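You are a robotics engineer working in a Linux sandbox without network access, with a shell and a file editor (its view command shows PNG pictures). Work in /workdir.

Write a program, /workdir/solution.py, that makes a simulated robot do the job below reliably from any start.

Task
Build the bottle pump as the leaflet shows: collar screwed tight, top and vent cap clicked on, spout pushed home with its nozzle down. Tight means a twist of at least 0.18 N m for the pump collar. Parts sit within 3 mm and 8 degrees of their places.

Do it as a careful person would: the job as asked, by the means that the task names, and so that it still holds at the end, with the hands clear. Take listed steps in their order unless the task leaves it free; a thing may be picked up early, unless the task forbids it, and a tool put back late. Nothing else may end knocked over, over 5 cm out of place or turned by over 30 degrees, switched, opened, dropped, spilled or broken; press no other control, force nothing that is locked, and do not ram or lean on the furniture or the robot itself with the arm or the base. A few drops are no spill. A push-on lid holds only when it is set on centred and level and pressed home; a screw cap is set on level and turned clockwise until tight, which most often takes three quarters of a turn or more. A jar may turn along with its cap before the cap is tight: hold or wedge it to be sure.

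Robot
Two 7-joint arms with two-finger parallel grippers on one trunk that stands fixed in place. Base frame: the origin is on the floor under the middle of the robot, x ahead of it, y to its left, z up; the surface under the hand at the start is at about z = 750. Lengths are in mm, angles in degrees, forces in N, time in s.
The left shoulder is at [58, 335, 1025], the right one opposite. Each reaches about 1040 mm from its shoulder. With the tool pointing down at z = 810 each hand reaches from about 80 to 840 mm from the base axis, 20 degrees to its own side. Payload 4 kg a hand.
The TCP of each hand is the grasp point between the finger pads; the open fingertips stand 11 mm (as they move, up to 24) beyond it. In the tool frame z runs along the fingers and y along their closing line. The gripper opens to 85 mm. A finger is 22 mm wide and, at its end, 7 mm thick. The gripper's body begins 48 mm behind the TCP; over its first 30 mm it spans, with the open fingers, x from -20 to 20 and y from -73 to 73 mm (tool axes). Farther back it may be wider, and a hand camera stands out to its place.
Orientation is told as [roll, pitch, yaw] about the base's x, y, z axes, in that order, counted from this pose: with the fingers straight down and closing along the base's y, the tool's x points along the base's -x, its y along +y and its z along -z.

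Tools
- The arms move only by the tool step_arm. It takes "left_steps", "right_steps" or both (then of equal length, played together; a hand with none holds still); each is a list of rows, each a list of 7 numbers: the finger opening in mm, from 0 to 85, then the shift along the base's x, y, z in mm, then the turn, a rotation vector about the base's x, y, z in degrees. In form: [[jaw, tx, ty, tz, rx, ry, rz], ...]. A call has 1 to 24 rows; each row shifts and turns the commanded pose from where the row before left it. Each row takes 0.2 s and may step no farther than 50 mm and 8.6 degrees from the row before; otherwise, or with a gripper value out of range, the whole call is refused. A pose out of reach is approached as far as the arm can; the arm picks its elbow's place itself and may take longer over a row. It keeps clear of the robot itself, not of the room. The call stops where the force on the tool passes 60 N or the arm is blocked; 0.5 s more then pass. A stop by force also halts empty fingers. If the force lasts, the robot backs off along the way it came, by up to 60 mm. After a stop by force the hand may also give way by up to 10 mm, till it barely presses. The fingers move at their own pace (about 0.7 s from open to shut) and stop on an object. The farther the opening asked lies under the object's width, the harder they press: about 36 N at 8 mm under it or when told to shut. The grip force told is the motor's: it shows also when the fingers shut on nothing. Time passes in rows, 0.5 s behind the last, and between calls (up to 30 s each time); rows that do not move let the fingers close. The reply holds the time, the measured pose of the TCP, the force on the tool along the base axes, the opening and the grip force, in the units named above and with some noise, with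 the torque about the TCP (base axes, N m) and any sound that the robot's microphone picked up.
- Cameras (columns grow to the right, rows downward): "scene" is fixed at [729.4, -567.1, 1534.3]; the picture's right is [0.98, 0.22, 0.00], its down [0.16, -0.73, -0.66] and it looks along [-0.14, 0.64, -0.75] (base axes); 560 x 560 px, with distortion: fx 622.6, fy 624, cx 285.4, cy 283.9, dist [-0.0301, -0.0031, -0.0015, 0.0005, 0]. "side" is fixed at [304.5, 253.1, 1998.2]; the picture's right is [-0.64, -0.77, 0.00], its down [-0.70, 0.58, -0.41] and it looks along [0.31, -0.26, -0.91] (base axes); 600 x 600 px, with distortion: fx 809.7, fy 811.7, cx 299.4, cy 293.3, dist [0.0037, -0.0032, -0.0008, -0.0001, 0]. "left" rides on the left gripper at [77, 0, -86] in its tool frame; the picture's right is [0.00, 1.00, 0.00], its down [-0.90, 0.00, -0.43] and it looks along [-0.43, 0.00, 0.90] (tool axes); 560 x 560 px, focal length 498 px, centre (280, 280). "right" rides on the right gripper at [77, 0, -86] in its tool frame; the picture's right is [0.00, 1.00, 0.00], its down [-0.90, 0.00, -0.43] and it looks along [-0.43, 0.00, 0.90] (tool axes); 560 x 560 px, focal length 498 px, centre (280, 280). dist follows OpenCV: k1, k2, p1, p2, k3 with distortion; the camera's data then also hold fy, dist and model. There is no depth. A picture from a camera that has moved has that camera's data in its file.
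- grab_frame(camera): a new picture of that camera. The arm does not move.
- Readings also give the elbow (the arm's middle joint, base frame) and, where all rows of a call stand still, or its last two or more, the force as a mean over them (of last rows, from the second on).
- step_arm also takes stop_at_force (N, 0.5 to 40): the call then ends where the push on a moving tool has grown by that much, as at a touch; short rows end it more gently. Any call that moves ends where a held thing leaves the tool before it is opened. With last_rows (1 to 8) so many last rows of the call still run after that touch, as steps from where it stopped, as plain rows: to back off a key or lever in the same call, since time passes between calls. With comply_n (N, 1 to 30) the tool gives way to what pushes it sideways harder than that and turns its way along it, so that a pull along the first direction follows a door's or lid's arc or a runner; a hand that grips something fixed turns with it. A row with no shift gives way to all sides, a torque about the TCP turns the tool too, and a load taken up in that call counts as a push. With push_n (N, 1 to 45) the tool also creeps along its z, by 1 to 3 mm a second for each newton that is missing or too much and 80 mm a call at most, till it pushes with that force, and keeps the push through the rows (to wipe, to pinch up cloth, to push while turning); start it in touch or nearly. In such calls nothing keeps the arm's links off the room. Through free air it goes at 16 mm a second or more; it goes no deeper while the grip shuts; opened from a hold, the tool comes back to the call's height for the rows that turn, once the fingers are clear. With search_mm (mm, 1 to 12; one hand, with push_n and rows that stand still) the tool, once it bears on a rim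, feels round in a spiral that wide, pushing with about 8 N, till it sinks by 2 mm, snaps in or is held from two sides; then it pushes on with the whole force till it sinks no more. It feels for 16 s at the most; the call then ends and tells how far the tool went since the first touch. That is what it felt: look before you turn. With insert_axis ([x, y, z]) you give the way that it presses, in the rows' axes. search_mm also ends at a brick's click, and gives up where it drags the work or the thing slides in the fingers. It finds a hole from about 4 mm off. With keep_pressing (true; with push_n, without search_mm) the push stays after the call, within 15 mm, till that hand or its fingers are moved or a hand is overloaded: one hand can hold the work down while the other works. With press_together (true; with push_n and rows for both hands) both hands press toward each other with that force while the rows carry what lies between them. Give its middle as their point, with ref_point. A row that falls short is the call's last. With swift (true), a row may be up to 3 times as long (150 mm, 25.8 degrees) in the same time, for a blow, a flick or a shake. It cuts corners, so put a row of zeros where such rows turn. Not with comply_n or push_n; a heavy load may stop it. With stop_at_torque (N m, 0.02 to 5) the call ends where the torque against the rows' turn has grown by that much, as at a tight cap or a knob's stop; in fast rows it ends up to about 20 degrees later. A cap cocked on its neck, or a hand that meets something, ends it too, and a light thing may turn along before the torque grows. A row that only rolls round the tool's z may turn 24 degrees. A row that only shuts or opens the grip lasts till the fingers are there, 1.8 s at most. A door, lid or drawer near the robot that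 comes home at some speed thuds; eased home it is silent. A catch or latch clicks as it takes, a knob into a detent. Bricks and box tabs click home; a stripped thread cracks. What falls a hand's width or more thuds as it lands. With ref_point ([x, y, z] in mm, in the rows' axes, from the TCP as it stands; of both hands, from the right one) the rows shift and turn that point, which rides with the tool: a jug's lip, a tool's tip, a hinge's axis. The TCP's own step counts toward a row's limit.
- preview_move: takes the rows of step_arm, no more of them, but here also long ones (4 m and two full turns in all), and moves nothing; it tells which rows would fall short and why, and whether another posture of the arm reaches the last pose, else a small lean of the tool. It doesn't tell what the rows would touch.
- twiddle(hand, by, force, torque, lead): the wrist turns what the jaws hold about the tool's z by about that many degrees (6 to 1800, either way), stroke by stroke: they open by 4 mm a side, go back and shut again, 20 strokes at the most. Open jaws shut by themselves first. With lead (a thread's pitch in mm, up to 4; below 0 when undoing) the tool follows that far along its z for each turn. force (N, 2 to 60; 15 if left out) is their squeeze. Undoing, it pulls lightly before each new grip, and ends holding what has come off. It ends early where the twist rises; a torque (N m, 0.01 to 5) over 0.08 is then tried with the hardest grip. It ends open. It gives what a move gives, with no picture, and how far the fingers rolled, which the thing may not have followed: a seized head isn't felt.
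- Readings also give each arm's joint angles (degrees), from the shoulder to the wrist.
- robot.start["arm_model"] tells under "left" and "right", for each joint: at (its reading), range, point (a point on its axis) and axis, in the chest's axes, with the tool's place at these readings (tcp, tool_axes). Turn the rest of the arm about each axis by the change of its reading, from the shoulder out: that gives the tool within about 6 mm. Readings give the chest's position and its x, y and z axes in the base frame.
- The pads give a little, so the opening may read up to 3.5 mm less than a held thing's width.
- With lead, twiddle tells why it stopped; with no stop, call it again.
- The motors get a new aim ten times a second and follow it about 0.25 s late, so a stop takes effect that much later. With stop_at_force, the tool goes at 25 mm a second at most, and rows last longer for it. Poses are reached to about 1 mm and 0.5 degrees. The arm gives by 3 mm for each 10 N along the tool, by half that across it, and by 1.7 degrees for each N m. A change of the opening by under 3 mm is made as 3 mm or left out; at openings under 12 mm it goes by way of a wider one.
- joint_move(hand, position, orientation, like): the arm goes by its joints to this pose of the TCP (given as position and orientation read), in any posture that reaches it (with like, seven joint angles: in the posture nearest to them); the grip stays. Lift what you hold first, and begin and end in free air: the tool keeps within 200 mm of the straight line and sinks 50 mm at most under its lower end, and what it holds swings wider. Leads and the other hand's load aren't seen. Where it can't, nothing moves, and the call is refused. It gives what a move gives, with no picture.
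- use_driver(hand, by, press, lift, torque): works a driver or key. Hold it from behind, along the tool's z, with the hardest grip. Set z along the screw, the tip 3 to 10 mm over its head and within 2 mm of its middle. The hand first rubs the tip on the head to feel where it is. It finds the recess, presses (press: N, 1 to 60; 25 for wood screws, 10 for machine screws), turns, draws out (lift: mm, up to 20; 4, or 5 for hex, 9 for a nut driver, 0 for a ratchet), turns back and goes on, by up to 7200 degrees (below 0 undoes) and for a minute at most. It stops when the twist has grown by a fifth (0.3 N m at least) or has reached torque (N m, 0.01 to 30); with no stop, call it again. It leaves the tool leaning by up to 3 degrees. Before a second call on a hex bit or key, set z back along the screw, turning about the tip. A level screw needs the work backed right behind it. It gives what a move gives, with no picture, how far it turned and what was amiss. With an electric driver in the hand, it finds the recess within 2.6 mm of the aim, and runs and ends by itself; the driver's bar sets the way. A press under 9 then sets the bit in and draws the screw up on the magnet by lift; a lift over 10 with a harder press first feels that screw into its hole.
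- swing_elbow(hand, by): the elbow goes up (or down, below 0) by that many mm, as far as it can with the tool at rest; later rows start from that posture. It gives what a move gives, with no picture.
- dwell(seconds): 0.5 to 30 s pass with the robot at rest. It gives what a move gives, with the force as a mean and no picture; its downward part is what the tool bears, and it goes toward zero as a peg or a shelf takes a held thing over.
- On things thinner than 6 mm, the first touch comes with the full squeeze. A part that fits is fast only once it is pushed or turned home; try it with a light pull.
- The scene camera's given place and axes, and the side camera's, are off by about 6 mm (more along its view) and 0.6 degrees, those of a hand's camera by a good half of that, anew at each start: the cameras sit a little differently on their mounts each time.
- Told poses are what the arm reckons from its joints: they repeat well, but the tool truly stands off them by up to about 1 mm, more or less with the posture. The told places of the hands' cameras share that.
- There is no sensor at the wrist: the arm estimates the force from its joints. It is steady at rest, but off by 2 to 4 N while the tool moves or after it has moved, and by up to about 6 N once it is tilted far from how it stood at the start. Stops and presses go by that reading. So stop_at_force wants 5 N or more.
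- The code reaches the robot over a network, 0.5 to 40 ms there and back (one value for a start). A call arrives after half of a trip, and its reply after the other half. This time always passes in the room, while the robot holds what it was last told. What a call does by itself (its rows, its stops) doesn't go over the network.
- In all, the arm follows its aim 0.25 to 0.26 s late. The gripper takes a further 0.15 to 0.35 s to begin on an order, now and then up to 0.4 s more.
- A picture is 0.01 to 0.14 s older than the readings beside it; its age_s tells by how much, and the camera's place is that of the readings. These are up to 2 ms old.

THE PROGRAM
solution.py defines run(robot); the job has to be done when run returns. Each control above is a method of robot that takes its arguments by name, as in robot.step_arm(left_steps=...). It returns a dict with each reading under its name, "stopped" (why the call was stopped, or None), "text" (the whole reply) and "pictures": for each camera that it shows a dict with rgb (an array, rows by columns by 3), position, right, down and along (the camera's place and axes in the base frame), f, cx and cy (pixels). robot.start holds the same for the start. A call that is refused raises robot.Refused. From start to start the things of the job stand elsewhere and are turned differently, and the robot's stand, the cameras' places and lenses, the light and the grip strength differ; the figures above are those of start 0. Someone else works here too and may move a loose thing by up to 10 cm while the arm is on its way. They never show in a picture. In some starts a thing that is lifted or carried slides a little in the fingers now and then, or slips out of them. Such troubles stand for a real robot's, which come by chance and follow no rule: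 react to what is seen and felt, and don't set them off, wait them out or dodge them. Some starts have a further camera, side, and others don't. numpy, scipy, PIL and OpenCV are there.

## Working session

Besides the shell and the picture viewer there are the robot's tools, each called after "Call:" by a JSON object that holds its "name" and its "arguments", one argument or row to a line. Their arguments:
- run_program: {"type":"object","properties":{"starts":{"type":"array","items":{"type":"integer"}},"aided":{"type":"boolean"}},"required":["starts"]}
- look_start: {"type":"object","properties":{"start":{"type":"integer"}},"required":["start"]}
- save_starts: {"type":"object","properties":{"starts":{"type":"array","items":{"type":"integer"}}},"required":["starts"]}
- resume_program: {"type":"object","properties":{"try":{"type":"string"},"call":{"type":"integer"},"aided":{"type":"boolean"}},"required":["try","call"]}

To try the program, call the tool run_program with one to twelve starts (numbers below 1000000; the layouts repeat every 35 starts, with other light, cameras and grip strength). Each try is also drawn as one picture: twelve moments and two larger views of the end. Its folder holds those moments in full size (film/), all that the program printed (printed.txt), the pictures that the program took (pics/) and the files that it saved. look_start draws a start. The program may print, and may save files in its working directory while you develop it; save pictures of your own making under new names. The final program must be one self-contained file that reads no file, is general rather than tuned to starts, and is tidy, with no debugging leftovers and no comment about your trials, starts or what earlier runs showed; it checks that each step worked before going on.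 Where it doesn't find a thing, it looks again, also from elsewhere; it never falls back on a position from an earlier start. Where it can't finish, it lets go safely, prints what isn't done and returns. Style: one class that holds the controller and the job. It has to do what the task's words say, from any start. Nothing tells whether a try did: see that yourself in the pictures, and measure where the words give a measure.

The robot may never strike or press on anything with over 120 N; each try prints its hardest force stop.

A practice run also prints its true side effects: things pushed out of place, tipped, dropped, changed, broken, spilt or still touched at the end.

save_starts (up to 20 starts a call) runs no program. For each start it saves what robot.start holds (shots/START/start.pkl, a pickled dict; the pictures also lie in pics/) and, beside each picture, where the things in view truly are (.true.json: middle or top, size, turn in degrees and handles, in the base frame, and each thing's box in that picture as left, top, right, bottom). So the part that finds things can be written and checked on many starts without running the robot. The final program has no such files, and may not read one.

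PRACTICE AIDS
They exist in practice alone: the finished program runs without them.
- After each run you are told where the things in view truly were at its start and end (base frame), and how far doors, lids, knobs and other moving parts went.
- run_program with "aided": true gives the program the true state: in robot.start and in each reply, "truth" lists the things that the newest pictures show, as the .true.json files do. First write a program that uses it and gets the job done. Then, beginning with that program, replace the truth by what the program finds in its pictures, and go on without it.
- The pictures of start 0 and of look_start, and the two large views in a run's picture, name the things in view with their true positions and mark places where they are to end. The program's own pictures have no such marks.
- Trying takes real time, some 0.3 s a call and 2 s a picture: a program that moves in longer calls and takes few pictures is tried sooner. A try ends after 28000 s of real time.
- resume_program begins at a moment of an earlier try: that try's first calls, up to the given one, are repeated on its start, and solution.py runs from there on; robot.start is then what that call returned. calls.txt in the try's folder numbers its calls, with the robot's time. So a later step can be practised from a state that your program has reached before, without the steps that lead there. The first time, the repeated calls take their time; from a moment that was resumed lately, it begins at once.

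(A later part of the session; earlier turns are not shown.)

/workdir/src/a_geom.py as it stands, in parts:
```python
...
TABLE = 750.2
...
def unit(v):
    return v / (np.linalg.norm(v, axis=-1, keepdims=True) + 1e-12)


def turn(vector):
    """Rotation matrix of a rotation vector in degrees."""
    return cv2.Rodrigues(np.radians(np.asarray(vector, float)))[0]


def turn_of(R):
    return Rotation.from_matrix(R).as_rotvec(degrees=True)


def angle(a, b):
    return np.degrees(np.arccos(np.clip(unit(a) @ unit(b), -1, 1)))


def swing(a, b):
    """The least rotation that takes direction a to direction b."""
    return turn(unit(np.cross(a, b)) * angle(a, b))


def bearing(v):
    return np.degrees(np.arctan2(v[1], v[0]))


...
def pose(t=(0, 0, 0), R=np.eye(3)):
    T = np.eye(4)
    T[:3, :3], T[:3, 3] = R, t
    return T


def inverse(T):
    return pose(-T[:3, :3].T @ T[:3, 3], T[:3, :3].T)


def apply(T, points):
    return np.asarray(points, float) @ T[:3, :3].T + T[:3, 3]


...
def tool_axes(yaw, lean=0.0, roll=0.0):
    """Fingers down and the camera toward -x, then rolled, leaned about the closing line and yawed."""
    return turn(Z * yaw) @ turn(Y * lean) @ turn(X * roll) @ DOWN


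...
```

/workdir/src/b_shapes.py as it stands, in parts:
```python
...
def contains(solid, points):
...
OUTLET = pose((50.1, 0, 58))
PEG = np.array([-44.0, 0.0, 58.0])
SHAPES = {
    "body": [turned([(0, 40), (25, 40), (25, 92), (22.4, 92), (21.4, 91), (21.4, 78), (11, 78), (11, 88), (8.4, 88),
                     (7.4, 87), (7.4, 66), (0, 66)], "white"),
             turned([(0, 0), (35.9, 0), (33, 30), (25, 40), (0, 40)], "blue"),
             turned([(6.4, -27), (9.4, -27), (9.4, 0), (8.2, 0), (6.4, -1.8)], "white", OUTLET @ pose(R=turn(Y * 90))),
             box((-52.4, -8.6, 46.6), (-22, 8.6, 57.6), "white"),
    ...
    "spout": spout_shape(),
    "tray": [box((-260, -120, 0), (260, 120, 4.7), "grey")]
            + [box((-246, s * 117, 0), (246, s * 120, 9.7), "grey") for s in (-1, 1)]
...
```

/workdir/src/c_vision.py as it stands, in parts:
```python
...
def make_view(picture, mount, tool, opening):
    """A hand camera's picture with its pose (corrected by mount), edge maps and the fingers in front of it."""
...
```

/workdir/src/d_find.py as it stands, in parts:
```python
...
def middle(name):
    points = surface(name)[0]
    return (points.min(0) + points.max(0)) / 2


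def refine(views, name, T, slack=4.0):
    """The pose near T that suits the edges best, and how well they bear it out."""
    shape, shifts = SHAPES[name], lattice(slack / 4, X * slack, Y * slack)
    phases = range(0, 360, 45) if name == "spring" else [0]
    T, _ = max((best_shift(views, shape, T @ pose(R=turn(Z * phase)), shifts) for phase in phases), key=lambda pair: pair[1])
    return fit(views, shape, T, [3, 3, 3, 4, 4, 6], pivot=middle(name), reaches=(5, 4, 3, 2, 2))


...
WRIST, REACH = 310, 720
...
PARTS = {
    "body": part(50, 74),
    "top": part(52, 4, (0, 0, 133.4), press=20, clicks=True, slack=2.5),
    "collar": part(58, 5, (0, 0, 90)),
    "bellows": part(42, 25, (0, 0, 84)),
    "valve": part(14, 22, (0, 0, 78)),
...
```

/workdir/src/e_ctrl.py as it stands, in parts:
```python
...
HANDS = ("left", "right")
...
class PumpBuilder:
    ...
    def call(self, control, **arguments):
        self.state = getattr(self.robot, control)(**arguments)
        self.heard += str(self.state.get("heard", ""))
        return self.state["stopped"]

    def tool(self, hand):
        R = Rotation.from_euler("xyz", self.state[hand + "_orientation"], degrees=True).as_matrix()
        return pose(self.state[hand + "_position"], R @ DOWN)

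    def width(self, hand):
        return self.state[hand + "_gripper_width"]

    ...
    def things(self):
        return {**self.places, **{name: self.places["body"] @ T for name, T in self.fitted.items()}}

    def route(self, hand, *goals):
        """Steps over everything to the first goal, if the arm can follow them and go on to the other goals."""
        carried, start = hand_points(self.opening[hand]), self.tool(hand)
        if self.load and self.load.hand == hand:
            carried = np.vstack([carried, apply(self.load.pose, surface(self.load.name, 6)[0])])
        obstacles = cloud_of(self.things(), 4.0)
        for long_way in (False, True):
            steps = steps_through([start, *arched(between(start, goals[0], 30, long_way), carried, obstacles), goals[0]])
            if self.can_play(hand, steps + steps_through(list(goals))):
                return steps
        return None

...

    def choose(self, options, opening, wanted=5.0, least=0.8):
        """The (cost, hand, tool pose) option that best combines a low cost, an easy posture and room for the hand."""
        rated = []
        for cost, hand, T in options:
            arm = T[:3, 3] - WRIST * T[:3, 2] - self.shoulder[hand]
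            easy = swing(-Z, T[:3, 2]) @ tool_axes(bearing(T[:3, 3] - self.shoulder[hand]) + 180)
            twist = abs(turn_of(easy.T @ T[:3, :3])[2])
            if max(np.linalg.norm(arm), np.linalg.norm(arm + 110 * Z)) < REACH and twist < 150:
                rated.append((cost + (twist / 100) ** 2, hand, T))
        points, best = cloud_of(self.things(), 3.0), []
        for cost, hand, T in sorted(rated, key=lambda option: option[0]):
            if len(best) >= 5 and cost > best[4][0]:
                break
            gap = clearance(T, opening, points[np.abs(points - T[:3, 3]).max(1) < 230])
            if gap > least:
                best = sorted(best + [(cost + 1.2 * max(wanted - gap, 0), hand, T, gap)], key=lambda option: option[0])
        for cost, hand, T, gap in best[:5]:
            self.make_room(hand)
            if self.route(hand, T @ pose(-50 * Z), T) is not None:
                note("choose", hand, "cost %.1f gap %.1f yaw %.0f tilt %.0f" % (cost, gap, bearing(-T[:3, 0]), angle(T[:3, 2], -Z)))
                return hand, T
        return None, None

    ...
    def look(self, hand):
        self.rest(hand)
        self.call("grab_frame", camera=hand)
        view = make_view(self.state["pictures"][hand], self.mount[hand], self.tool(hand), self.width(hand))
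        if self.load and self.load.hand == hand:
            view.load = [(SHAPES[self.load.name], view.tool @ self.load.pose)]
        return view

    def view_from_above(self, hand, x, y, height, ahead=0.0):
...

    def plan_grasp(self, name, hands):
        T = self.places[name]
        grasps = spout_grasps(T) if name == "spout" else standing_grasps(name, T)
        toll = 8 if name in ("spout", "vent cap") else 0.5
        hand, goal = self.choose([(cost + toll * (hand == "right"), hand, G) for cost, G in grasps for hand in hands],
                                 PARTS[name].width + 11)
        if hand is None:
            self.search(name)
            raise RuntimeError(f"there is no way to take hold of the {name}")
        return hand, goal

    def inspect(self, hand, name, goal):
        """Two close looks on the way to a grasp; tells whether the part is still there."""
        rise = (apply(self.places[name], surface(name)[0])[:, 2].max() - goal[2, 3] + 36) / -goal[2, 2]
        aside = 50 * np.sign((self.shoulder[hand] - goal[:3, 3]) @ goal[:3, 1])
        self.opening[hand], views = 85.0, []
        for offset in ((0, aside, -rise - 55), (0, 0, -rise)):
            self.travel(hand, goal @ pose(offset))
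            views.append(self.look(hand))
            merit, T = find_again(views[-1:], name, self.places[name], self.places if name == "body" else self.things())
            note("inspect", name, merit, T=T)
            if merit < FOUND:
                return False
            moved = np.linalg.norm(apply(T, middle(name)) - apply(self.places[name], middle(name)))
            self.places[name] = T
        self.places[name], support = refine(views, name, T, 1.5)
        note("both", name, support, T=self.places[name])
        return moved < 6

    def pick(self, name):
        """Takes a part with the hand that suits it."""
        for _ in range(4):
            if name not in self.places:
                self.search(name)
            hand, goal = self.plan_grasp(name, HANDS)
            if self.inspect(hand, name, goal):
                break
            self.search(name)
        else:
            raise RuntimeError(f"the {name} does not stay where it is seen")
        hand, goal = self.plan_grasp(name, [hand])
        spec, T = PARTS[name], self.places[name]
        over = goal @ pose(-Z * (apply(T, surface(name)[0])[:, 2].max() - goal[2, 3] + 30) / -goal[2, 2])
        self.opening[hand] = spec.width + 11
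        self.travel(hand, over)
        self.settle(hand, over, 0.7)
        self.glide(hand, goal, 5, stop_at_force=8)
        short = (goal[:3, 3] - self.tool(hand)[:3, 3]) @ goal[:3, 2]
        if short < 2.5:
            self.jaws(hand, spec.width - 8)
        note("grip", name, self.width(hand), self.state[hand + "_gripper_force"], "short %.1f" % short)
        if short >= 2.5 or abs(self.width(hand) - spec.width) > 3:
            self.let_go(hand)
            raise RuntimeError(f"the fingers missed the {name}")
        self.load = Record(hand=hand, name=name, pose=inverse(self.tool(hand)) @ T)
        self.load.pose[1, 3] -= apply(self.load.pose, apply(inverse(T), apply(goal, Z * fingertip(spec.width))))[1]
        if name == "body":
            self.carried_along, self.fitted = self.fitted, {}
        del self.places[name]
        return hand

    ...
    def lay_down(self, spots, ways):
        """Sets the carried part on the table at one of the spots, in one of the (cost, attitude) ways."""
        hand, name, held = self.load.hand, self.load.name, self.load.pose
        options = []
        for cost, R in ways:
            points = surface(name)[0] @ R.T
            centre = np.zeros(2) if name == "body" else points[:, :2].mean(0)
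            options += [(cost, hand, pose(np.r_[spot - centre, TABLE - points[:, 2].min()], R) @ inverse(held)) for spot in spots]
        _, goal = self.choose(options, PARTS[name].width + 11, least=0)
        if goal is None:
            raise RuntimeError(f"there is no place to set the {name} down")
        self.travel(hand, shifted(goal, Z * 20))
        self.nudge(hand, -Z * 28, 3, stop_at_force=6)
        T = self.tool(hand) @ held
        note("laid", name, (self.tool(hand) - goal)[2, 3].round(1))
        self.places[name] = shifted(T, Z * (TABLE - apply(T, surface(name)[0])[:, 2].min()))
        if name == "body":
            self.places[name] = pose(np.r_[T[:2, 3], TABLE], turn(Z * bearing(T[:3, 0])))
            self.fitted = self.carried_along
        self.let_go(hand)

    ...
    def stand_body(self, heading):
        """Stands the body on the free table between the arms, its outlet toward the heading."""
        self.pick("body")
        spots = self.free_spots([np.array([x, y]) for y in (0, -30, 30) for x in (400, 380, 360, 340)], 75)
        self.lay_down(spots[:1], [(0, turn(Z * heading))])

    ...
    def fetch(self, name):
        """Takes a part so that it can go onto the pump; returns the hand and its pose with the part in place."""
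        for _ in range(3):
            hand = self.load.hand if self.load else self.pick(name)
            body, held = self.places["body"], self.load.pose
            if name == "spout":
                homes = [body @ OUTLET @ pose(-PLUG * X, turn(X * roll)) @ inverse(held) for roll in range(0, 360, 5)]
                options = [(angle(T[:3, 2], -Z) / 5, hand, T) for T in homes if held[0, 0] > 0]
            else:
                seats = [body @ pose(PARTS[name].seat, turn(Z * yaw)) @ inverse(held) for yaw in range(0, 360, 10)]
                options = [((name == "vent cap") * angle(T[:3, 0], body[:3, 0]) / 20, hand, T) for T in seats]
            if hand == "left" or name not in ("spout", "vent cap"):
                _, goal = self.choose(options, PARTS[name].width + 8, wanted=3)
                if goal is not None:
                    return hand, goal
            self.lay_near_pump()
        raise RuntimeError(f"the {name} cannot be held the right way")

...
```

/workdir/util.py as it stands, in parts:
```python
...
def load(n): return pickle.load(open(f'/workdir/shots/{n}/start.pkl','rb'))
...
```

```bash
                self.fitted["spout"] = OUTLET @ pose(T[0, 3] * X, swing(T[:3, 0], X) @ T[:3, :3])
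                self.load = None
                self.jaws(hand, 30)
                return
        raise RuntimeError("the spout does not enter the outlet")

    def on_spout(self, roll):
        """The left hand's pose across the plugged-in spout, rolled about it."""
        T = self.outlet() @ pose((self.fitted["spout"][0, 3] - OUTLET[0, 3] + 58) * X, turn(X * roll))
        return T @ grip_pose(-7 * Z, tool_axes(180), PARTS["spout"].width)

    def check_spout(self):
        """Looks at the spout in the outlet; returns its depth and the turn of its nozzle from straight down."""
        self.opening["left"] = 50.0
        self.glide("left", shifted(self.on_spout(0), Z * 25))
        view = self.look("left")
        spout = self.fitted.pop("spout")
        self.locate_pump(view, [(SHAPES["spout"], self.places["body"] @ spout)])
        body, pump = self.places["body"], [(self.pump_shape(), self.places["body"])]
        shifts = lattice(0.7, body[:3, 0] * 7, body[:3, 1], Z * 2)
        T, _ = max((best_shift([view], SHAPES["spout"], body @ spout @ pose(R=turn(X * roll)), shifts, blockers=pump)
                    for roll in range(-30, 31, 6)), key=lambda pair: pair[1])
        T, support = fit([view], SHAPES["spout"], T, [3, 0.5, 0.5, 6, 2, 1.5], body[:3, :3], (20, 0, 0), blockers=pump)
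        T = inverse(self.outlet()) @ T
        roll = turn_of(swing(T[:3, 0], X) @ T[:3, :3])[0]
        note("spout", "spout", support, T[:3, 3].round(1), "roll %.1f" % roll, T=self.outlet() @ T)
        self.fitted["spout"] = OUTLET @ pose(T[0, 3] * X, turn(X * roll))
        return -T[0, 3], roll

    def push_spout_home(self):
        """Rolls the nozzle down, pushes the spout home and tries it with a light pull."""
        hand, fast = "left", False
        for _ in range(8):
            depth, roll = self.check_spout()
            if fast and abs(roll) < 5 and depth > PLUG - 2:
                return
            stroke = np.clip(roll, -70, 70)
            start = np.clip(stroke, -35, 35)
            self.opening[hand] = 26.0
            self.glide(hand, shifted(self.on_spout(start), -self.on_spout(start)[:3, 2] * 20))
            self.glide(hand, self.on_spout(start), 10)
            self.jaws(hand, 3)
            axis = self.outlet()[:3, 0]
            if abs(stroke) > 2:
                self.play(hand, steps_through([self.on_spout(start - stroke * k) for k in np.linspace(0, 1, 12)]))
                self.fitted["spout"] = self.fitted["spout"] @ pose(R=turn(-X * stroke))
            if abs(roll) < 6:
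                self.rest(hand, 3)
                idle = self.force("right") @ axis
                self.nudge(hand, -axis * 35, 3, stop_at_force=18)
                note("push", (inverse(self.outlet()) @ self.tool(hand))[:3, 3].round(1), self.force(hand) @ axis, self.force("right") @ axis - idle)
                self.settle(hand, shifted(self.on_spout(start - stroke), -axis * (PLUG - depth - 6)))
                self.rest(hand, 3)
                fast = self.force("right") @ axis - idle > 2
                note("pull", (inverse(self.outlet()) @ self.tool(hand))[:3, 3].round(1), self.force(hand) @ axis, self.force("right") @ axis - idle)
                self.nudge(hand, -axis * 35, 3, stop_at_force=15)
                self.settle(hand, shifted(self.on_spout(start - stroke), -axis * (PLUG - depth)))
                self.fitted["spout"][0, 3] = OUTLET[0, 3] - PLUG
            self.jaws(hand, 26)
            self.nudge(hand, -self.tool(hand)[:3, 2] * 20)
        raise RuntimeError("the spout does not hold with its nozzle down")

    # ---- the whole job

    def persist(self, step, *arguments):
        for attempts_left in range(5, -1, -1):
            try:
                return step(*arguments)
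            except (RuntimeError, self.robot.Refused) as trouble:
                note("TROUBLE", trouble, picture=True)
                if not attempts_left:
                    raise

    def build(self):
        steps = [("survey the table", self.survey),
                 ("stand the body between the arms", self.stand_body, TOWARD_RIGHT),
                 ("set up the left camera", self.calibrate, "left"),
                 ("set up the right camera", self.calibrate, "right"),
                 ("click the vent cap on", self.put_on, "vent cap"),
                 ("let go of the pump", self.unsteady),
                 ("turn the body round", self.stand_body, TOWARD_LEFT),
                 ("put the valve in", self.put_on, "valve"),
                 ("put the spring in", self.put_on, "spring"),
                 ("put the spring cap on", self.put_on, "spring cap"),
                 ("put the bellows on", self.put_on, "bellows"),
                 ("put the collar on", self.put_on, "collar"),
                 ("screw the collar tight", self.screw_collar),
                 ("click the top on", self.put_on, "top"),
                 ("plug the spout in", self.plug_in_spout),
                 ("push the spout home, nozzle down", self.push_spout_home)]
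        for k, (title, *step) in enumerate(steps):
            try:
                note("STEP", title)
                self.persist(*step)
            except (RuntimeError, self.robot.Refused) as trouble:
                print(f"Stopped because {trouble}. Not done: {'; '.join(s[0] for s in steps[k:])}.")
                break
        else:
            print("The pump is built.")
        self.withdraw()

    def withdraw(self):
        """Sets down whatever is still held and takes both hands away."""
        for action in (lambda: self.load and self.lay_near_pump(), self.unsteady, lambda: self.park("left"), lambda: self.park("right")):
            try:
                action()
            except (RuntimeError, self.robot.Refused) as trouble:
                print(f"While withdrawing: {trouble}.")


E
cat > src/z_run.py <<'E'
def run(robot):
    PumpBuilder(robot).build()
E
cat > devrun.py <<'E'
import pickle,time,sys
np.set_printoptions(suppress=True,linewidth=200)
_S=None; _LOG=[]
def TN(name): return name if name in('vent cap','spring cap') else 'pump '+name
def note(*a,T=None,truth=None,picture=False):
    s=_S; out=[f'{x:.2f}' if isinstance(x,(float,np.floating)) else str(x) for x in a]
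    if T is not None and TN(a[1]) in s.tr:
        t=s.tr[TN(a[1])]; out.append('err %s tilt %.0f/%d'%((apply(T,middle(a[1]))-t['centre']).round(1),angle(T[:3,2],Z),t['tilt']))
    elif T is not None: out.append('at %s tilt %.0f'%(apply(T,middle(a[1])).round(),angle(T[:3,2],Z)))
    if truth and TN(truth) in s.tr: out.append(str((s.tr[TN(truth)]['foot_top_z'],s.tr[TN(truth)]['yaw'])))
    line=f"[{s.ncall} p{s.npic} {s.state['time_s']:.0f}s] "+' '.join(out)
    open('log.txt','a').write(line+'\n')
    if a[0] in('TROUBLE','HEARD'): print(line[:150])
class Dev(PumpBuilder):
    def __init__(s,robot):
        super().__init__(robot); s.tr={k['name']:k for k in robot.start.get('truth') or []}; s.ncall=0; s.npic=0
    def call(s,control,**a):
        r=super().call(control,**a); s.ncall+=1
        for k in s.state.get('truth') or []: s.tr[k['name']]=k
        if r: note('   stop',r[:110])
        if s.state.get('heard'): note('   heard',s.state['heard'])
        return r
    def can_play(s,h,steps):
        ok=super().can_play(h,steps); s.ncall+=bool(steps)
        if not ok: note('   no route',h)
        return ok
    def look(s,hand):
        v=super().look(hand); s.npic+=1
        p=dict(s.state['pictures'][hand]); p['rgb']=cv2.imencode('.png',p['rgb'])[1]
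        pickle.dump(dict(p=p,hand=hand,l={k:x for k,x in s.state.items() if k!='pictures'},tr=s.tr,mount=s.mount,places=s.places,fitted=s.fitted,load=s.load and vars(s.load)),open(f'p{s.npic:03d}.pkl','wb'))
        return v
def run(robot):
    global _S
    _S=Dev(robot); t=time.time(); _S.build(); print('calls',_S.ncall,'pics',_S.npic,'real %.0f cpu %.0f'%(time.time()-t,time.process_time()))
E
cat > b.sh <<'E'
#!/bin/bash
cd /workdir; cat src/[a-y]_*.py devrun.py "$@" > solution.py; python3 -m py_compile solution.py
E
./b.sh; df -h /workdir | tail -1; du -sh runs
```

```text
/dev/vda        252G  2.1G   80G   3% /
552M	runs
```

Call:
{"name": "run_program", "arguments": {
  "starts": [1],
  "aided": true
}}

```text
start 1: the program crashed; ended at 15 s after 9 calls; force stops 0; side effects: none; picture: runs/027_start1/film.png
truly, at the start (base frame, mm): pump body middle [512.0, 103.0, 801.0], turned 173.0 degrees; pump valve middle [531.0, 298.0, 771.0], turned 5.0 degrees; pump spring middle [675.0, 125.0, 775.0], turned 82.0 degrees; spring cap middle [573.0, 222.0, 763.0], turned -107.0 degrees; pump bellows middle [680.0, 61.0, 784.0], turned -152.0 degrees; pump spout middle [658.0, 220.0, 781.0], turned -90.0 degrees; vent cap middle [584.0, 293.0, 764.0], turned -133.0 degrees; pump collar middle [636.0, -99.0, 764.0], turned 97.0 degrees; pump top middle [560.0, -53.0, 767.0], turned 99.0 degrees; pump kit tray middle [588.0, 60.0, 773.0], turned -90.0 degrees; pump leaflet middle [830.0, 182.0, 883.0], turned -90.0 degrees
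truly, at the end (base frame, mm): pump body middle [512.0, 103.0, 801.0], turned 173.0 degrees; pump valve middle [531.0, 298.0, 771.0], turned 5.0 degrees; pump spring middle [675.0, 125.0, 775.0], turned 82.0 degrees; spring cap middle [573.0, 222.0, 763.0], turned -107.0 degrees; pump bellows middle [680.0, 61.0, 784.0], turned -152.0 degrees; pump spout middle [658.0, 220.0, 781.0], turned -90.0 degrees; vent cap middle [584.0, 293.0, 764.0], turned -133.0 degrees; pump collar middle [636.0, -99.0, 764.0], turned 97.0 degrees; pump top middle [560.0, -53.0, 767.0], turned 99.0 degrees; pump leaflet middle [830.0, 182.0, 883.0], turned -90.0 degrees
Traceback (most recent call last):
  File "solution.py", line 1349, in run
    _S=Dev(robot); t=time.time(); _S.build(); print('calls',_S.ncall,'pics',_S.npic,'real %.0f cpu %.0f'%(time.time()-t,time.process_time()))
                                  ~~~~~~~~^^
  File "solution.py", line 1299, in build
    self.persist(*step)
    ~~~~~~~~~~~~^^^^^^^
  File "solution.py", line 1273, in persist
    return step(*arguments)
  File "solution.py", line 842, in survey
    self.survey_views = [self.view_from_above("left", 620, y, 450, ahead)
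                         ~~~~~~~~~~~~~~~~~~~~^^^^^^^^^^^^^^^^^^^^^^^^^^^^
  File "solution.py", line 837, in view_from_above
    return self.look(hand)
           ~~~~~~~~~^^^^^^
  File "solution.py", line 1343, in look
    v=super().look(hand); s.npic+=1
  File "solution.py", line 822, in look
    view = make_view(self.state["pictures"][hand], self.mount[hand], self.tool(hand), self.width(hand))
                                                                     ~~~~~~~~~^^^^^^
  File "solution.py", line 703, in tool
    R = Rotation.from_euler("xyz", self.state[hand + "_orientation"], degrees=True).as_matrix()
                                   ~~~~~~~~~~^^^^^^^^^^^^^^^^^^^^^^^
KeyError: 'left_orientation'
```

```bash
cd /workdir; python3 - <<'E'
s=open('src/e_ctrl.py').read()
s=s.replace('''        self.state = getattr(self.robot, control)(**arguments)
        self.heard += str(self.state.get("heard", ""))
        return self.state["stopped"]
''','''        reply = getattr(self.robot, control)(**arguments)
        self.state = {**self.state, "heard": "", **reply}
        self.heard += str(self.state["heard"])
        return reply.get("stopped")
''')
open('src/e_ctrl.py','w').write(s)
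E
./b.sh; wc -l src/*.py
```

```text
   75 src/a_geom.py
  156 src/b_shapes.py
  173 src/c_vision.py
  264 src/d_find.py
  648 src/e_ctrl.py
    2 src/z_run.py
 1318 total
```

Call:
{"name": "run_program", "arguments": {
  "starts": [1],
  "aided": true
}}

```text
start 1: the program ran to its end; ended at 342 s after 339 calls; force stops 0; side effects: none; picture: runs/028_start1/film.png
truly, at the start (base frame, mm): pump body middle [512.0, 103.0, 801.0], turned 173.0 degrees; pump valve middle [531.0, 298.0, 771.0], turned 5.0 degrees; pump spring middle [675.0, 125.0, 775.0], turned 82.0 degrees; spring cap middle [573.0, 222.0, 763.0], turned -107.0 degrees; pump bellows middle [680.0, 61.0, 784.0], turned -152.0 degrees; pump spout middle [658.0, 220.0, 781.0], turned -90.0 degrees; vent cap middle [584.0, 293.0, 764.0], turned -133.0 degrees; pump collar middle [636.0, -99.0, 764.0], turned 97.0 degrees; pump top middle [560.0, -53.0, 767.0], turned 99.0 degrees; pump kit tray middle [588.0, 60.0, 773.0], turned -90.0 degrees; pump leaflet middle [830.0, 182.0, 883.0], turned -90.0 degrees
truly, at the end (base frame, mm): pump body middle [300.0, 151.0, 796.0], turned -93.0 degrees; pump valve middle [531.0, 298.0, 771.0], turned 5.0 degrees; pump spring middle [675.0, 125.0, 775.0], turned 82.0 degrees; spring cap middle [573.0, 222.0, 763.0], turned -107.0 degrees; pump bellows middle [680.0, 61.0, 784.0], turned -152.0 degrees; pump spout middle [658.0, 220.0, 781.0], turned -90.0 degrees; vent cap middle [302.0, 194.0, 817.0], turned -146.0 degrees; pump collar middle [636.0, -99.0, 764.0], turned 97.0 degrees; pump top middle [560.0, -53.0, 767.0], turned 99.0 degrees
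[139 p22 153s] TROUBLE there is no place to set the body down
[177 p30 189s] TROUBLE there is no place to set the body down
[215 p38 224s] TROUBLE there is no place to set the body down
[254 p46 261s] TROUBLE there is no place to set the body down
[292 p54 297s] TROUBLE there is no place to set the body down
[331 p62 333s] TROUBLE there is no place to set the body down
Stopped because there is no place to set the body down. Not done: turn the body round; put the valve in; put the spring in; put the spring cap on; put the bellows on; put the collar on; screw the collar tight; click the top on; plug the spout in; push the spout home, nozzle down.
calls 339 pics 62 real 173 cpu 38
```

```bash
cd /workdir; head -90 runs/028_start1/log.txt | cut -c1-170
```

```text
[0 p0 0s] STEP survey the table
[1 p0 0s]    no route right
[4 p0 5s]    no route left
[25 p5 25s] survey body 0.27 err [-0.6  1.7 -3.4] tilt 0/0
[25 p5 25s] survey top 0.60 err [-0.7  1.7 -4.3] tilt 1/0
[25 p5 25s] survey collar 0.48 err [-0.2  1.9 -4.4] tilt 0/0
[25 p5 25s] survey bellows 0.37 err [-0.7  2.2 -3.5] tilt 1/0
[25 p5 25s] survey valve 0.46 err [-1.   1.7 -3.2] tilt 0/0
[25 p5 25s] survey vent cap 0.49 err [-1.   1.9 -3.1] tilt 1/0
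[25 p5 25s] survey spout 0.42 err [ 0.2  2.5 -5.3] tilt 4/0
[25 p5 25s] survey spring cap 0.53 err [-0.7  1.8 -3.3] tilt 1/0
[25 p5 25s] survey spring 0.28 err [-0.1  2.4 -3. ] tilt 1/0
[25 p5 25s] STEP stand the body between the arms
[26 p5 25s] choose left cost 0.0 gap 5.5 yaw 150 tilt 0
[30 p6 38s] inspect body 0.33 err [-3.1  1.  -2.8] tilt 0/0
[34 p7 40s] inspect body 0.31 err [-2.7  0.8 -2.1] tilt 0/0
[34 p7 40s] both body 0.78 err [-2.9  0.8 -2.4] tilt 0/0
[35 p7 40s] choose left cost 0.0 gap 5.5 yaw 150 tilt 0
[41 p7 46s] grip body 50.00 33.70 short -0.1
[42 p7 46s] choose left cost 1.2 gap 76.7 yaw -118 tilt 0
[45 p7 52s]    stop stopped in row 10 (left hand): the force on the tool changed by as much as was asked; the commanded pose now l
[45 p7 52s] laid body -2.60
[47 p7 54s] STEP set up the left camera
[48 p7 54s]    no route left
[65 p11 72s] mount body 0.80 [-0.4 -1.5 -4.2] [ 0.19 -0.17  0.18] err [ 0.6 -0.1  0.2] tilt 0/0
[65 p11 72s] STEP set up the right camera
[83 p15 93s] mount body 0.75 [0.8 1.2 2.9] [-0.29  0.22  0.33] err [-0.3  0.1  0.2] tilt 0/0
[83 p15 93s] STEP click the vent cap on
[86 p15 100s] choose left cost 2.5 gap 5.5 yaw 105 tilt 2
[90 p16 103s] inspect vent cap 0.72 err [ 0.6 -0.  -0.1] tilt 0/0
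[94 p17 105s] inspect vent cap 0.71 err [0.4 0.  0.3] tilt 1/0
[94 p17 105s] both vent cap 0.86 err [ 0.6 -0.3  0.9] tilt 1/0
[95 p17 105s] choose left cost 2.4 gap 3.4 yaw 105 tilt 1
[99 p17 111s] grip vent cap 15.60 30.40 short -0.1
[100 p17 111s] choose left cost 0.5 gap 4.3 yaw 91 tilt 0
[104 p18 115s] load vent cap 0.86 [-1.2 -0.9 -0. ] err [ 0.7  0.4 -0.2] tilt 0/1
[104 p18 115s] pump body 0.78 err [ 0.5 -0.   0.2] tilt 0/0
[108 p18 124s] steady 19.60 [-47.6, 94.0, -64.7, 130.9, -49.6, -4.4, 159.2]
[110 p19 125s] load vent cap 0.85 [ 0. -0. -0.] err [ 0.7  0.3 -0.2] tilt 0/1
[110 p19 125s] pump body 0.78 err [0.7 0.1 0.2] tilt 0/0
[116 p19 131s]    stop stopped in row 8 (left hand): the force on the tool changed by as much as was asked; the commanded pose now li
[116 p19 131s]    heard snap
[116 p19 131s] down vent cap gap 0.0 snap [-0.2 -1.6  0.6]
[121 p20 136s] pump body 0.81 err [ 0.5 -0.1  0.2] tilt 0/0
[121 p20 136s] seat vent cap 0.90 [-0.1  0.6 -0.2] 1 err [ 0.7  0.1 -0. ] tilt 1/0
[121 p20 136s] STEP let go of the pump
[125 p20 142s] STEP turn the body round
[126 p20 142s] choose left cost 0.0 gap 5.5 yaw 135 tilt 0
[130 p21 145s] inspect body 0.28 err [1.  0.1 0.1] tilt 0/0
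[134 p22 148s] inspect body 0.29 err [ 0.8 -0.1  0.2] tilt 0/0
[134 p22 148s] both body 0.74 err [ 0.8  0.  -0. ] tilt 0/0
[135 p22 148s] choose left cost 0.0 gap 5.5 yaw 135 tilt 0
[139 p22 153s] grip body 49.60 33.70 short 0.0
[139 p22 153s] TROUBLE there is no place to set the body down
[151 p25 164s] search body 0.01 err [157.4 -49.2   2.1] tilt 2/0
[163 p28 176s] search body 0.33 err [ 0.7 -1.1  1. ] tilt 1/0
[164 p28 176s] choose left cost 0.0 gap 5.5 yaw 135 tilt 1
[168 p29 180s] inspect body 0.29 err [ 0.7 -0.1  0.2] tilt 0/0
[172 p30 183s] inspect body 0.31 err [ 0.7 -0.2  0.6] tilt 0/0
[172 p30 183s] both body 0.75 err [ 0.7 -0.1  0.4] tilt 0/0
[173 p30 183s] choose left cost 0.0 gap 5.5 yaw 135 tilt 0
[177 p30 189s] grip body 50.00 33.90 short -0.0
[177 p30 189s] TROUBLE there is no place to set the body down
[189 p33 200s] search body 0.02 err [458.8 -39.3   0.7] tilt 0/0
[201 p36 211s] search body 0.32 err [-0.  -1.   1.7] tilt 0/0
[202 p36 211s] choose left cost 0.0 gap 5.5 yaw 135 tilt 0
[206 p37 215s] inspect body 0.35 err [ 0.5 -0.5  0.5] tilt 0/0
[210 p38 218s] inspect body 0.30 err [ 0.1 -0.5  0.6] tilt 0/0
[210 p38 218s] both body 0.73 err [ 0.3 -0.6  0.9] tilt 0/0
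[211 p38 218s] choose left cost 0.0 gap 5.5 yaw 135 tilt 0
[215 p38 224s] grip body 49.60 33.60 short 0.1
[215 p38 224s] TROUBLE there is no place to set the body down
[227 p41 234s] search body 0.02 err [462.5 -36.7   0.8] tilt 1/0
[239 p44 246s] search body 0.29 err [ 0.6 -0.9  1.1] tilt 1/0
[240 p44 246s] choose left cost 0.0 gap 5.5 yaw 135 tilt 1
[244 p45 251s] inspect body 0.36 err [ 1.  -0.3 -0. ] tilt 0/0
[248 p46 254s] inspect body 0.31 err [ 0.9 -0.2  0.4] tilt 0/0
[248 p46 254s] both body 0.76 err [ 1.  -0.3  0.4] tilt 0/0
[249 p46 254s] choose left cost 0.0 gap 5.5 yaw 135 tilt 0
[254 p46 261s] grip body 50.00 33.70 short -0.2
[254 p46 261s] TROUBLE there is no place to set the body down
[266 p49 272s] search body 0.02 err [461.  -38.5   1.4] tilt 1/0
[278 p52 284s] search body 0.30 err [ 0.8 -0.8  1.8] tilt 0/0
[279 p52 284s] choose left cost 0.0 gap 5.5 yaw 135 tilt 0
[283 p53 288s] inspect body 0.35 err [ 1.2 -0.1  0.1] tilt 0/0
[287 p54 291s] inspect body 0.30 err [ 0.7 -0.2  0.3] tilt 0/0
[287 p54 291s] both body 0.71 err [ 0.9 -0.3  0.7] tilt 0/0
[288 p54 291s] choose left cost 0.0 gap 5.5 yaw 135 tilt 0
[292 p54 297s] grip body 49.60 34.20 short 0.4
[292 p54 297s] TROUBLE there is no place to set the body down
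```

```bash
cd /workdir; python3 - <<'E'
s=open('src/e_ctrl.py').read()
def rep(a,b,n=1):
    global s
    assert s.count(a)>=1,a
    s=s.replace(a,b)
rep('''        return {**self.places, **{name: self.places["body"] @ T for name, T in self.fitted.items()}}''',
'''        return {**self.places, **{name: self.places["body"] @ T for name, T in self.fitted.items() if "body" in self.places}}''')
rep('''        if name == "body":
            self.carried_along, self.fitted = self.fitted, {}
''','')
rep('''            self.fitted = self.carried_along
''','')
rep('''    def choose(self, options, opening, wanted=5.0, least=0.8):''','''    def strain(self, hand, T):
        """How awkward a tool pose is for the arm; infinite if it is out of reach, there or a little higher."""
        arm = T[:3, 3] - WRIST * T[:3, 2] - self.shoulder[hand]
        easy = swing(-Z, T[:3, 2]) @ tool_axes(bearing(T[:3, 3] - self.shoulder[hand]) + 180)
        twist = abs(turn_of(easy.T @ T[:3, :3])[2])
        return (twist / 100) ** 2 if max(np.linalg.norm(arm), np.linalg.norm(arm + 110 * Z)) < REACH and twist < 150 else np.inf

    def choose(self, options, opening, wanted=5.0, least=0.8):''')
rep('''        rated = []
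        for cost, hand, T in options:
            arm = T[:3, 3] - WRIST * T[:3, 2] - self.shoulder[hand]
            easy = swing(-Z, T[:3, 2]) @ tool_axes(bearing(T[:3, 3] - self.shoulder[hand]) + 180)
            twist = abs(turn_of(easy.T @ T[:3, :3])[2])
            if max(np.linalg.norm(arm), np.linalg.norm(arm + 110 * Z)) < REACH and twist < 150:
                rated.append((cost + (twist / 100) ** 2, hand, T))
''','''        rated = [(cost + self.strain(hand, T), hand, T) for cost, hand, T in options]
''')
rep('''            if len(best) >= 5 and cost > best[4][0]:''','''            if cost >= (best[4][0] if len(best) >= 5 else np.inf):''')
rep('''    def plan_grasp(self, name, hands):''','''    def plan_grasp(self, name, hands, target):''')
rep('''        hand, goal = self.choose([(cost + toll * (hand == "right"), hand, G) for cost, G in grasps for hand in hands],
                                 PARTS[name].width + 11)
''','''        options = [(cost + toll * (hand == "right"), hand, G) for cost, G in grasps for hand in hands]
        if target is not None:
            options = [(cost + self.strain(hand, target @ inverse(T) @ G), hand, G) for cost, hand, G in options]
        hand, goal = self.choose(options, PARTS[name].width + 11)
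''')
rep('''    def pick(self, name):
        """Takes a part with the hand that suits it."""
''','''    def pick(self, name, target=None):
        """Takes a part with the hand that suits it, and that can bring it to the target pose if there is one."""
        if self.load:
            return self.load.hand
''')
rep("self.plan_grasp(name, HANDS)","self.plan_grasp(name, HANDS, target)")
rep("self.plan_grasp(name, [hand])","self.plan_grasp(name, [hand], target)")
rep('''        self.pick("body")
''','''        self.pick("body", pose((400, 0, TABLE), turn(Z * heading)))
''')
rep("hand = self.load.hand if self.load else self.pick(name)","hand = self.pick(name)")
rep('''        self.places[name], support = refine(views, name, T, 1.5)
''','''        T, support = refine(views, name, T, 1.5)
        self.places[name] = self.settled(name, T, views)
''')
rep('''    def inspect(self, hand, name, goal):''','''    def settled(self, name, T, views):
        """The pose of a part that stands flat on the table or in the tray, made exactly so."""
        floor = TABLE
        if "tray" in self.places and contains(SHAPES["tray"][0], apply(inverse(self.places["tray"]), T[:3, 3]) * [1, 1, 0] + Z):
            floor += TRAY_FLOOR
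        if name == "spout" or angle(T[:3, 2], Z) > 2.5 or abs(T[2, 3] - floor) > (8 if name == "body" else 2):
            return T
        top = apply(T, 2 * middle(name) * Z)
        sight = unit(top - views[-1].camera[:3, 3])
        return pose(T[:3, 3] + sight * (floor - T[2, 3]) / sight[2], swing(T[:3, 2], Z) @ T[:3, :3])

    def inspect(self, hand, name, goal):''')
rep('''        top = apply(T, 2 * middle(name) * Z)
        sight = unit(top - views[-1].camera[:3, 3])
        return pose(T[:3, 3] + sight * (floor - T[2, 3]) / sight[2], swing(T[:3, 2], Z) @ T[:3, :3])
''','''        centre = apply(T, middle(name) * Z)
        sight = unit(centre - views[-1].camera[:3, 3])
        centre += sight * (floor + middle(name)[2] - centre[2]) / sight[2]
        return pose(centre - middle(name) * Z, swing(T[:3, 2], Z) @ T[:3, :3])
''')
rep('''        if self.load and self.load.hand == hand:
            view.load = [(SHAPES[self.load.name], view.tool @ self.load.pose)]
        return view
''','''        return view
''')
rep('''        view = make_view(self.state["pictures"][hand], self.mount[hand], self.tool(hand), self.width(hand))
        return view
''','''        return make_view(self.state["pictures"][hand], self.mount[hand], self.tool(hand), self.width(hand))
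''')
open('src/e_ctrl.py','w').write(s)
s=open('src/b_shapes.py').read()
rep("(260, 120, 4.7)","(260, 120, TRAY_FLOOR)"); rep("PEG = np","TRAY_FLOOR = 4.8\nPEG = np")
open('src/b_shapes.py','w').write(s)
E
./b.sh
```

```text
(no output)
```

Call:
{"name": "run_program", "arguments": {
  "starts": [1],
  "aided": true
}}

```text
start 1: the program crashed; ended at 616 s after 544 calls; force stops 0; side effects: pump body is still touched; picture: runs/029_start1/film.png
truly, at the start (base frame, mm): pump body middle [512.0, 103.0, 801.0], turned 173.0 degrees; pump valve middle [531.0, 298.0, 771.0], turned 5.0 degrees; pump spring middle [675.0, 125.0, 775.0], turned 82.0 degrees; spring cap middle [573.0, 222.0, 763.0], turned -107.0 degrees; pump bellows middle [680.0, 61.0, 784.0], turned -152.0 degrees; pump spout middle [658.0, 220.0, 781.0], turned -90.0 degrees; vent cap middle [584.0, 293.0, 764.0], turned -133.0 degrees; pump collar middle [636.0, -99.0, 764.0], turned 97.0 degrees; pump top middle [560.0, -53.0, 767.0], turned 99.0 degrees; pump kit tray middle [588.0, 60.0, 773.0], turned -90.0 degrees; pump leaflet middle [830.0, 182.0, 883.0], turned -90.0 degrees
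truly, at the end (base frame, mm): pump body middle [385.0, -1.0, 796.0], turned 85.0 degrees; pump valve middle [385.0, 1.0, 844.0], turned -40.0 degrees; pump spring middle [386.0, 2.0, 848.0], turned 56.0 degrees; spring cap middle [386.0, 1.0, 870.0], turned -136.0 degrees; pump bellows middle [385.0, 1.0, 863.0], turned -166.0 degrees; pump spout middle [366.0, 87.0, 759.0], turned 88.0 degrees; vent cap middle [381.0, -43.0, 817.0], turned 33.0 degrees; pump collar middle [385.0, 1.0, 840.0], turned 121.0 degrees; pump top middle [385.0, 1.0, 896.0], turned 96.0 degrees; pump kit tray middle [588.0, 60.0, 773.0], turned -90.0 degrees; pump leaflet middle [830.0, 182.0, 883.0], turned -90.0 degrees
[544 p60 616s] TROUBLE the pump is not where it stood
Traceback (most recent call last):
  File "solution.py", line 1363, in run
    _S=Dev(robot); t=time.time(); _S.build(); print('calls',_S.ncall,'pics',_S.npic,'real %.0f cpu %.0f'%(time.time()-t,time.process_time()))
                                  ~~~~~~~~^^
  File "solution.py", line 1313, in build
    self.persist(*step)
    ~~~~~~~~~~~~^^^^^^^
  File "solution.py", line 1287, in persist
    return step(*arguments)
  File "solution.py", line 1253, in push_spout_home
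    depth, roll = self.check_spout()
                  ~~~~~~~~~~~~~~~~^^
  File "solution.py", line 1234, in check_spout
    self.glide("left", shifted(self.on_spout(0), Z * 25))
                               ~~~~~~~~~~~~~^^^
  File "solution.py", line 1228, in on_spout
    T = self.outlet() @ pose((self.fitted["spout"][0, 3] - OUTLET[0, 3] + 58) * X, turn(X * roll))
                              ~~~~~~~~~~~^^^^^^^^^
KeyError: 'spout'
```

```bash
cd /workdir; cat > lg <<'E'
#!/bin/bash
# lg run start [from-pattern] : condensed log
f=$(ls -d /workdir/runs/*$1_start$2)/log.txt
sed -n "/${3:-STEP}/,/${4:-ZZZZ}/p" $f | grep -v -e 'no route' -e 'changed by as much' -e 'heard snap' -e 'torque grew' | sed 's/ \+/ /g; s/\[ /[/g' | cut -c1-150
E
chmod +x lg; ./lg 029 1 'turn the body' | grep -v -e inspect -e choose
```

```text
[126 p20 142s] STEP turn the body round
[135 p22 147s] both body 0.75 err [0.6 0.1 0.2] tilt 0/0
[142 p22 154s] grip body 49.60 33.70 short -0.7
[148 p22 162s] laid body 0.10
[150 p22 164s] STEP put the valve in
[159 p24 170s] both valve 0.77 err [0.5 -0.2 0. ] tilt 0/0
[166 p24 176s] grip valve 14.00 30.80 short -0.6
[171 p25 180s] load valve 0.76 [0.5 -0. -0.1] err [0.5 -0.2 0.5] tilt 1/0
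[171 p25 180s] pump body 0.83 err [0.3 0.1 0.2] tilt 0/0
[175 p25 185s] down valve gap -0.0 [-0.8 -2.4 0.3]
[180 p26 189s] pump body 0.80 err [0.1 0.5 0.2] tilt 0/0
[180 p26 189s] seat valve 0.67 [2.9 -0.6 5. ] 2 err [1.8 -2.3 5.2] tilt 2/0
[180 p26 189s] STEP put the spring in
[189 p28 195s] both spring 0.65 err [-1.3 0.1 -2.5] tilt 3/0
[194 p28 200s] grip spring 28.40 33.80 short -0.6
[199 p29 204s] load spring 0.61 [-1.6 -0.8 0.1] err [-1.7 2.6 -2.6] tilt 1/3
[199 p29 204s] pump body 0.83 err [0.3 0.5 0.2] tilt 0/0
[205 p29 212s] down spring gap 6.7 [0.6 -1. -0.2]
[210 p30 214s] load spring 0.65 [-0.5 -0.1 -0. ] err [-1.6 2.2 -3.4] tilt 1/1
[210 p30 214s] pump body 0.83 err [0.4 0.4 0.2] tilt 0/0
[216 p30 222s] down spring gap 6.8 [0.3 -1.5 0.2]
[221 p31 224s] load spring 0.63 [-0.2 0.3 0.2] err [-1.3 2.6 -3.3] tilt 1/1
[221 p31 224s] pump body 0.83 err [0.5 0.6 0.2] tilt 0/0
[226 p31 231s] down spring gap 6.3 [0. -1. -1.7]
[231 p32 234s] load spring 0.65 [-2.4 -0.1 0.5] err [-3. 3.7 -4. ] tilt 1/3
[231 p32 234s] pump body 0.83 err [1.4 0.6 0.2] tilt 0/0
[237 p32 241s] down spring gap 4.8 [-1.3 -1.2 -1.2]
[242 p33 244s] load spring 0.59 [0.1 -0.4 0. ] err [-1.8 3.6 -4. ] tilt 2/6
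[242 p33 244s] pump body 0.83 err [0.2 0.5 0.2] tilt 0/0
[248 p33 251s] down spring gap 5.6 [-0.2 -2.1 0.8]
[253 p34 254s] load spring 0.58 [0.5 0.2 0. ] err [-1.3 3.7 -4.5] tilt 2/6
[253 p34 254s] pump body 0.83 err [1.4 0.7 0.2] tilt 0/0
[258 p34 261s] down spring gap 4.6 [0.1 -0.6 -1.3]
[263 p35 263s] load spring 0.57 [0.5 -0.1 -0. ] err [-0.4 2.4 -4. ] tilt 2/8
[263 p35 263s] pump body 0.83 err [1. 0.9 0.2] tilt 0/0
[269 p35 271s] down spring gap -3.4 [1. -1.2 1.2]
[274 p36 275s] pump body 0.77 err [0. 0.5 0.2] tilt 0/0
[274 p36 275s] seat spring 0.69 [2.6 0.5 -1.5] 1 err [-0.2 0.4 -1.3] tilt 1/0
[274 p36 275s] STEP put the spring cap on
[283 p38 282s] both spring cap 0.86 err [0.3 -0.2 0. ] tilt 0/0
[288 p38 286s] grip spring cap 30.40 33.40 short -0.1
[293 p39 290s] load spring cap 0.90 [0.3 -0.6 -0.4] err [1.2 -0.5 0.1] tilt 1/1
[293 p39 290s] pump body 0.81 err [0.3 0.5 0.2] tilt 0/0
[299 p39 296s] down spring cap gap 0.3 [-0.4 -1.6 -0.4]
[304 p40 300s] pump body 0.78 err [-0. 0.4 0.2] tilt 0/0
[304 p40 300s] seat spring cap 0.86 [0.5 -0.5 0.9] 0 err [1.2 -0.2 1.1] tilt 0/0
[304 p40 300s] STEP put the bellows on
[313 p42 306s] both bellows 0.70 err [0.3 -0. -0.1] tilt 0/0
[318 p42 312s] grip bellows 42.00 33.80 short -0.1
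[323 p43 316s] load bellows 0.53 [-0.5 -1.1 0.2] err [0.3 0.7 -0.4] tilt 1/0
[323 p43 316s] pump body 0.79 err [0.5 0.5 0.2] tilt 0/0
[329 p43 325s] down bellows gap -0.3 [-0.7 -1.5 0.7]
[334 p44 329s] pump body 0.67 err [0.2 -0. 0.2] tilt 0/0
[334 p44 329s] seat bellows 0.69 [0.4 0.4 0.9] 0 err [0.8 -0.7 0.9] tilt 0/0
[334 p44 329s] STEP put the collar on
[345 p46 339s] both collar 0.57 err [-0.7 0.2 0. ] tilt 0/0
[350 p46 343s] grip collar 57.20 29.30 short -0.3
[355 p47 347s] load collar 0.54 [0.4 -0.1 -0.4] err [-0.5 -0.1 0.5] tilt 0/0
[355 p47 347s] pump body 0.63 err [-0.3 1. 0.2] tilt 0/0
[361 p47 356s] down collar gap -0.1 [-1.7 -0.3 1.3]
[366 p48 360s] pump body 0.66 err [-0.1 0.1 0.2] tilt 0/0
[366 p48 360s] seat collar 0.74 [-0.1 -0. -0.4] 0 err [-0.1 0.1 -0.2] tilt 0/0
[366 p48 360s] STEP screw the collar tight
[372 p49 368s] pump body 0.71 err [1. 0. 0.2] tilt 0/0
[376 p49 378s] steady 18.00 [-47.0, 92.8, -62.7, 129.7, -41.0, -1.6, 150.9]
[378 p50 378s] pump body 0.72 err [0.8 0.2 0.2] tilt 0/0
[386 p50 394s] stroke 0 120 False [0.1 0.09] h 90.0 ([839.0, 857.0], 13.0)
[396 p50 412s] stroke 1 120 False [-0.11 0.13] h 89.0 ([838.0, 856.0], -107.0)
[406 p50 429s] stroke 2 120 False [-0. 0.06] h 88.0 ([837.0, 855.0], 133.0)
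[412 p50 445s] stroke 3 120 False [-0.04 -0.25] h 87.0 ([836.0, 855.0], 13.0)
[422 p50 463s] stroke 4 120 False [-0.15 0.03] h 86.0 ([835.0, 853.0], -107.0)
[430 p50 480s] stroke 5 120 False [0.04 -0.2 ] h 85.0 ([835.0, 853.0], 133.0)
[440 p50 498s] stroke 6 120 False [0.14 0.1 ] h 84.0 ([833.0, 851.0], 13.0)
[450 p50 516s] stroke 7 119 False [0.21 0.24] h 83.0 ([833.0, 851.0], -106.0)
[460 p50 535s] stroke 8 120 False [-0.09 0.04] h 82.0 ([831.0, 850.0], 133.0)
[471 p50 550s] stroke 9 14 True [0.64 0.57] h 81.0 ([831.0, 849.0], 120.0)
[473 p50 552s] STEP click the top on
[482 p52 560s] both top 0.77 err [0.5 -0.3 0. ] tilt 0/0
[491 p52 568s] grip top 51.60 29.70 short 0.7
[496 p53 572s] load top 0.72 [-1. -0.3 1.3] err [0.2 0.4 -1.6] tilt 0/0
[496 p53 572s] pump body 0.57 err [0.8 0.2 0.2] tilt 0/0
[502 p53 579s] down top gap -0.1 snap [-1.6 0. -4.3]
[507 p54 583s] pump body 0.72 err [0.4 0.8 0.2] tilt 0/0
[507 p54 583s] seat top 0.80 [0. 0.6 -0.8] 0 err [0.6 0.5 -1.2] tilt 0/0
[507 p54 583s] STEP plug the spout in
[516 p56 590s] both spout 0.82 err [0.7 0.3 -0.6] tilt 1/0
[522 p56 595s] grip spout 12.00 30.80 short -0.2
[527 p57 601s] load spout 0.72 [-0. 1.1 0.2] err [0.7 -1. -0.4] tilt 1/2
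[527 p57 601s] pump body 0.48 err [-5.9 5.6 0.2] tilt 0/0
[530 p58 603s] load spout 0.74 [0.1 -0.3 -0. ] err [0.6 -0.4 -0.4] tilt 1/2
[530 p58 603s] pump body 0.53 err [-12.7 11.2 0.2] tilt 0/0
[535 p58 608s] plug [-12.9 -1. -0.2] [-0.6 8.8 -0.4]
[538 p59 610s] load spout 0.74 [0.2 0. 0. ] err [0.9 0. -0.3] tilt 1/2
[538 p59 610s] pump body 0.42 err [-15.7 16.6 0.2] tilt 0/0
[540 p59 613s] plug [-17.4 -0.8 -0.5] [-1.1 -1.7 -0.7]
[541 p59 614s] STEP push the spout home, nozzle down
[544 p60 616s] pump body 0.28 err [-9.5 17.8 0.2] tilt 0/0
[544 p60 616s] TROUBLE the pump is not where it stood
```

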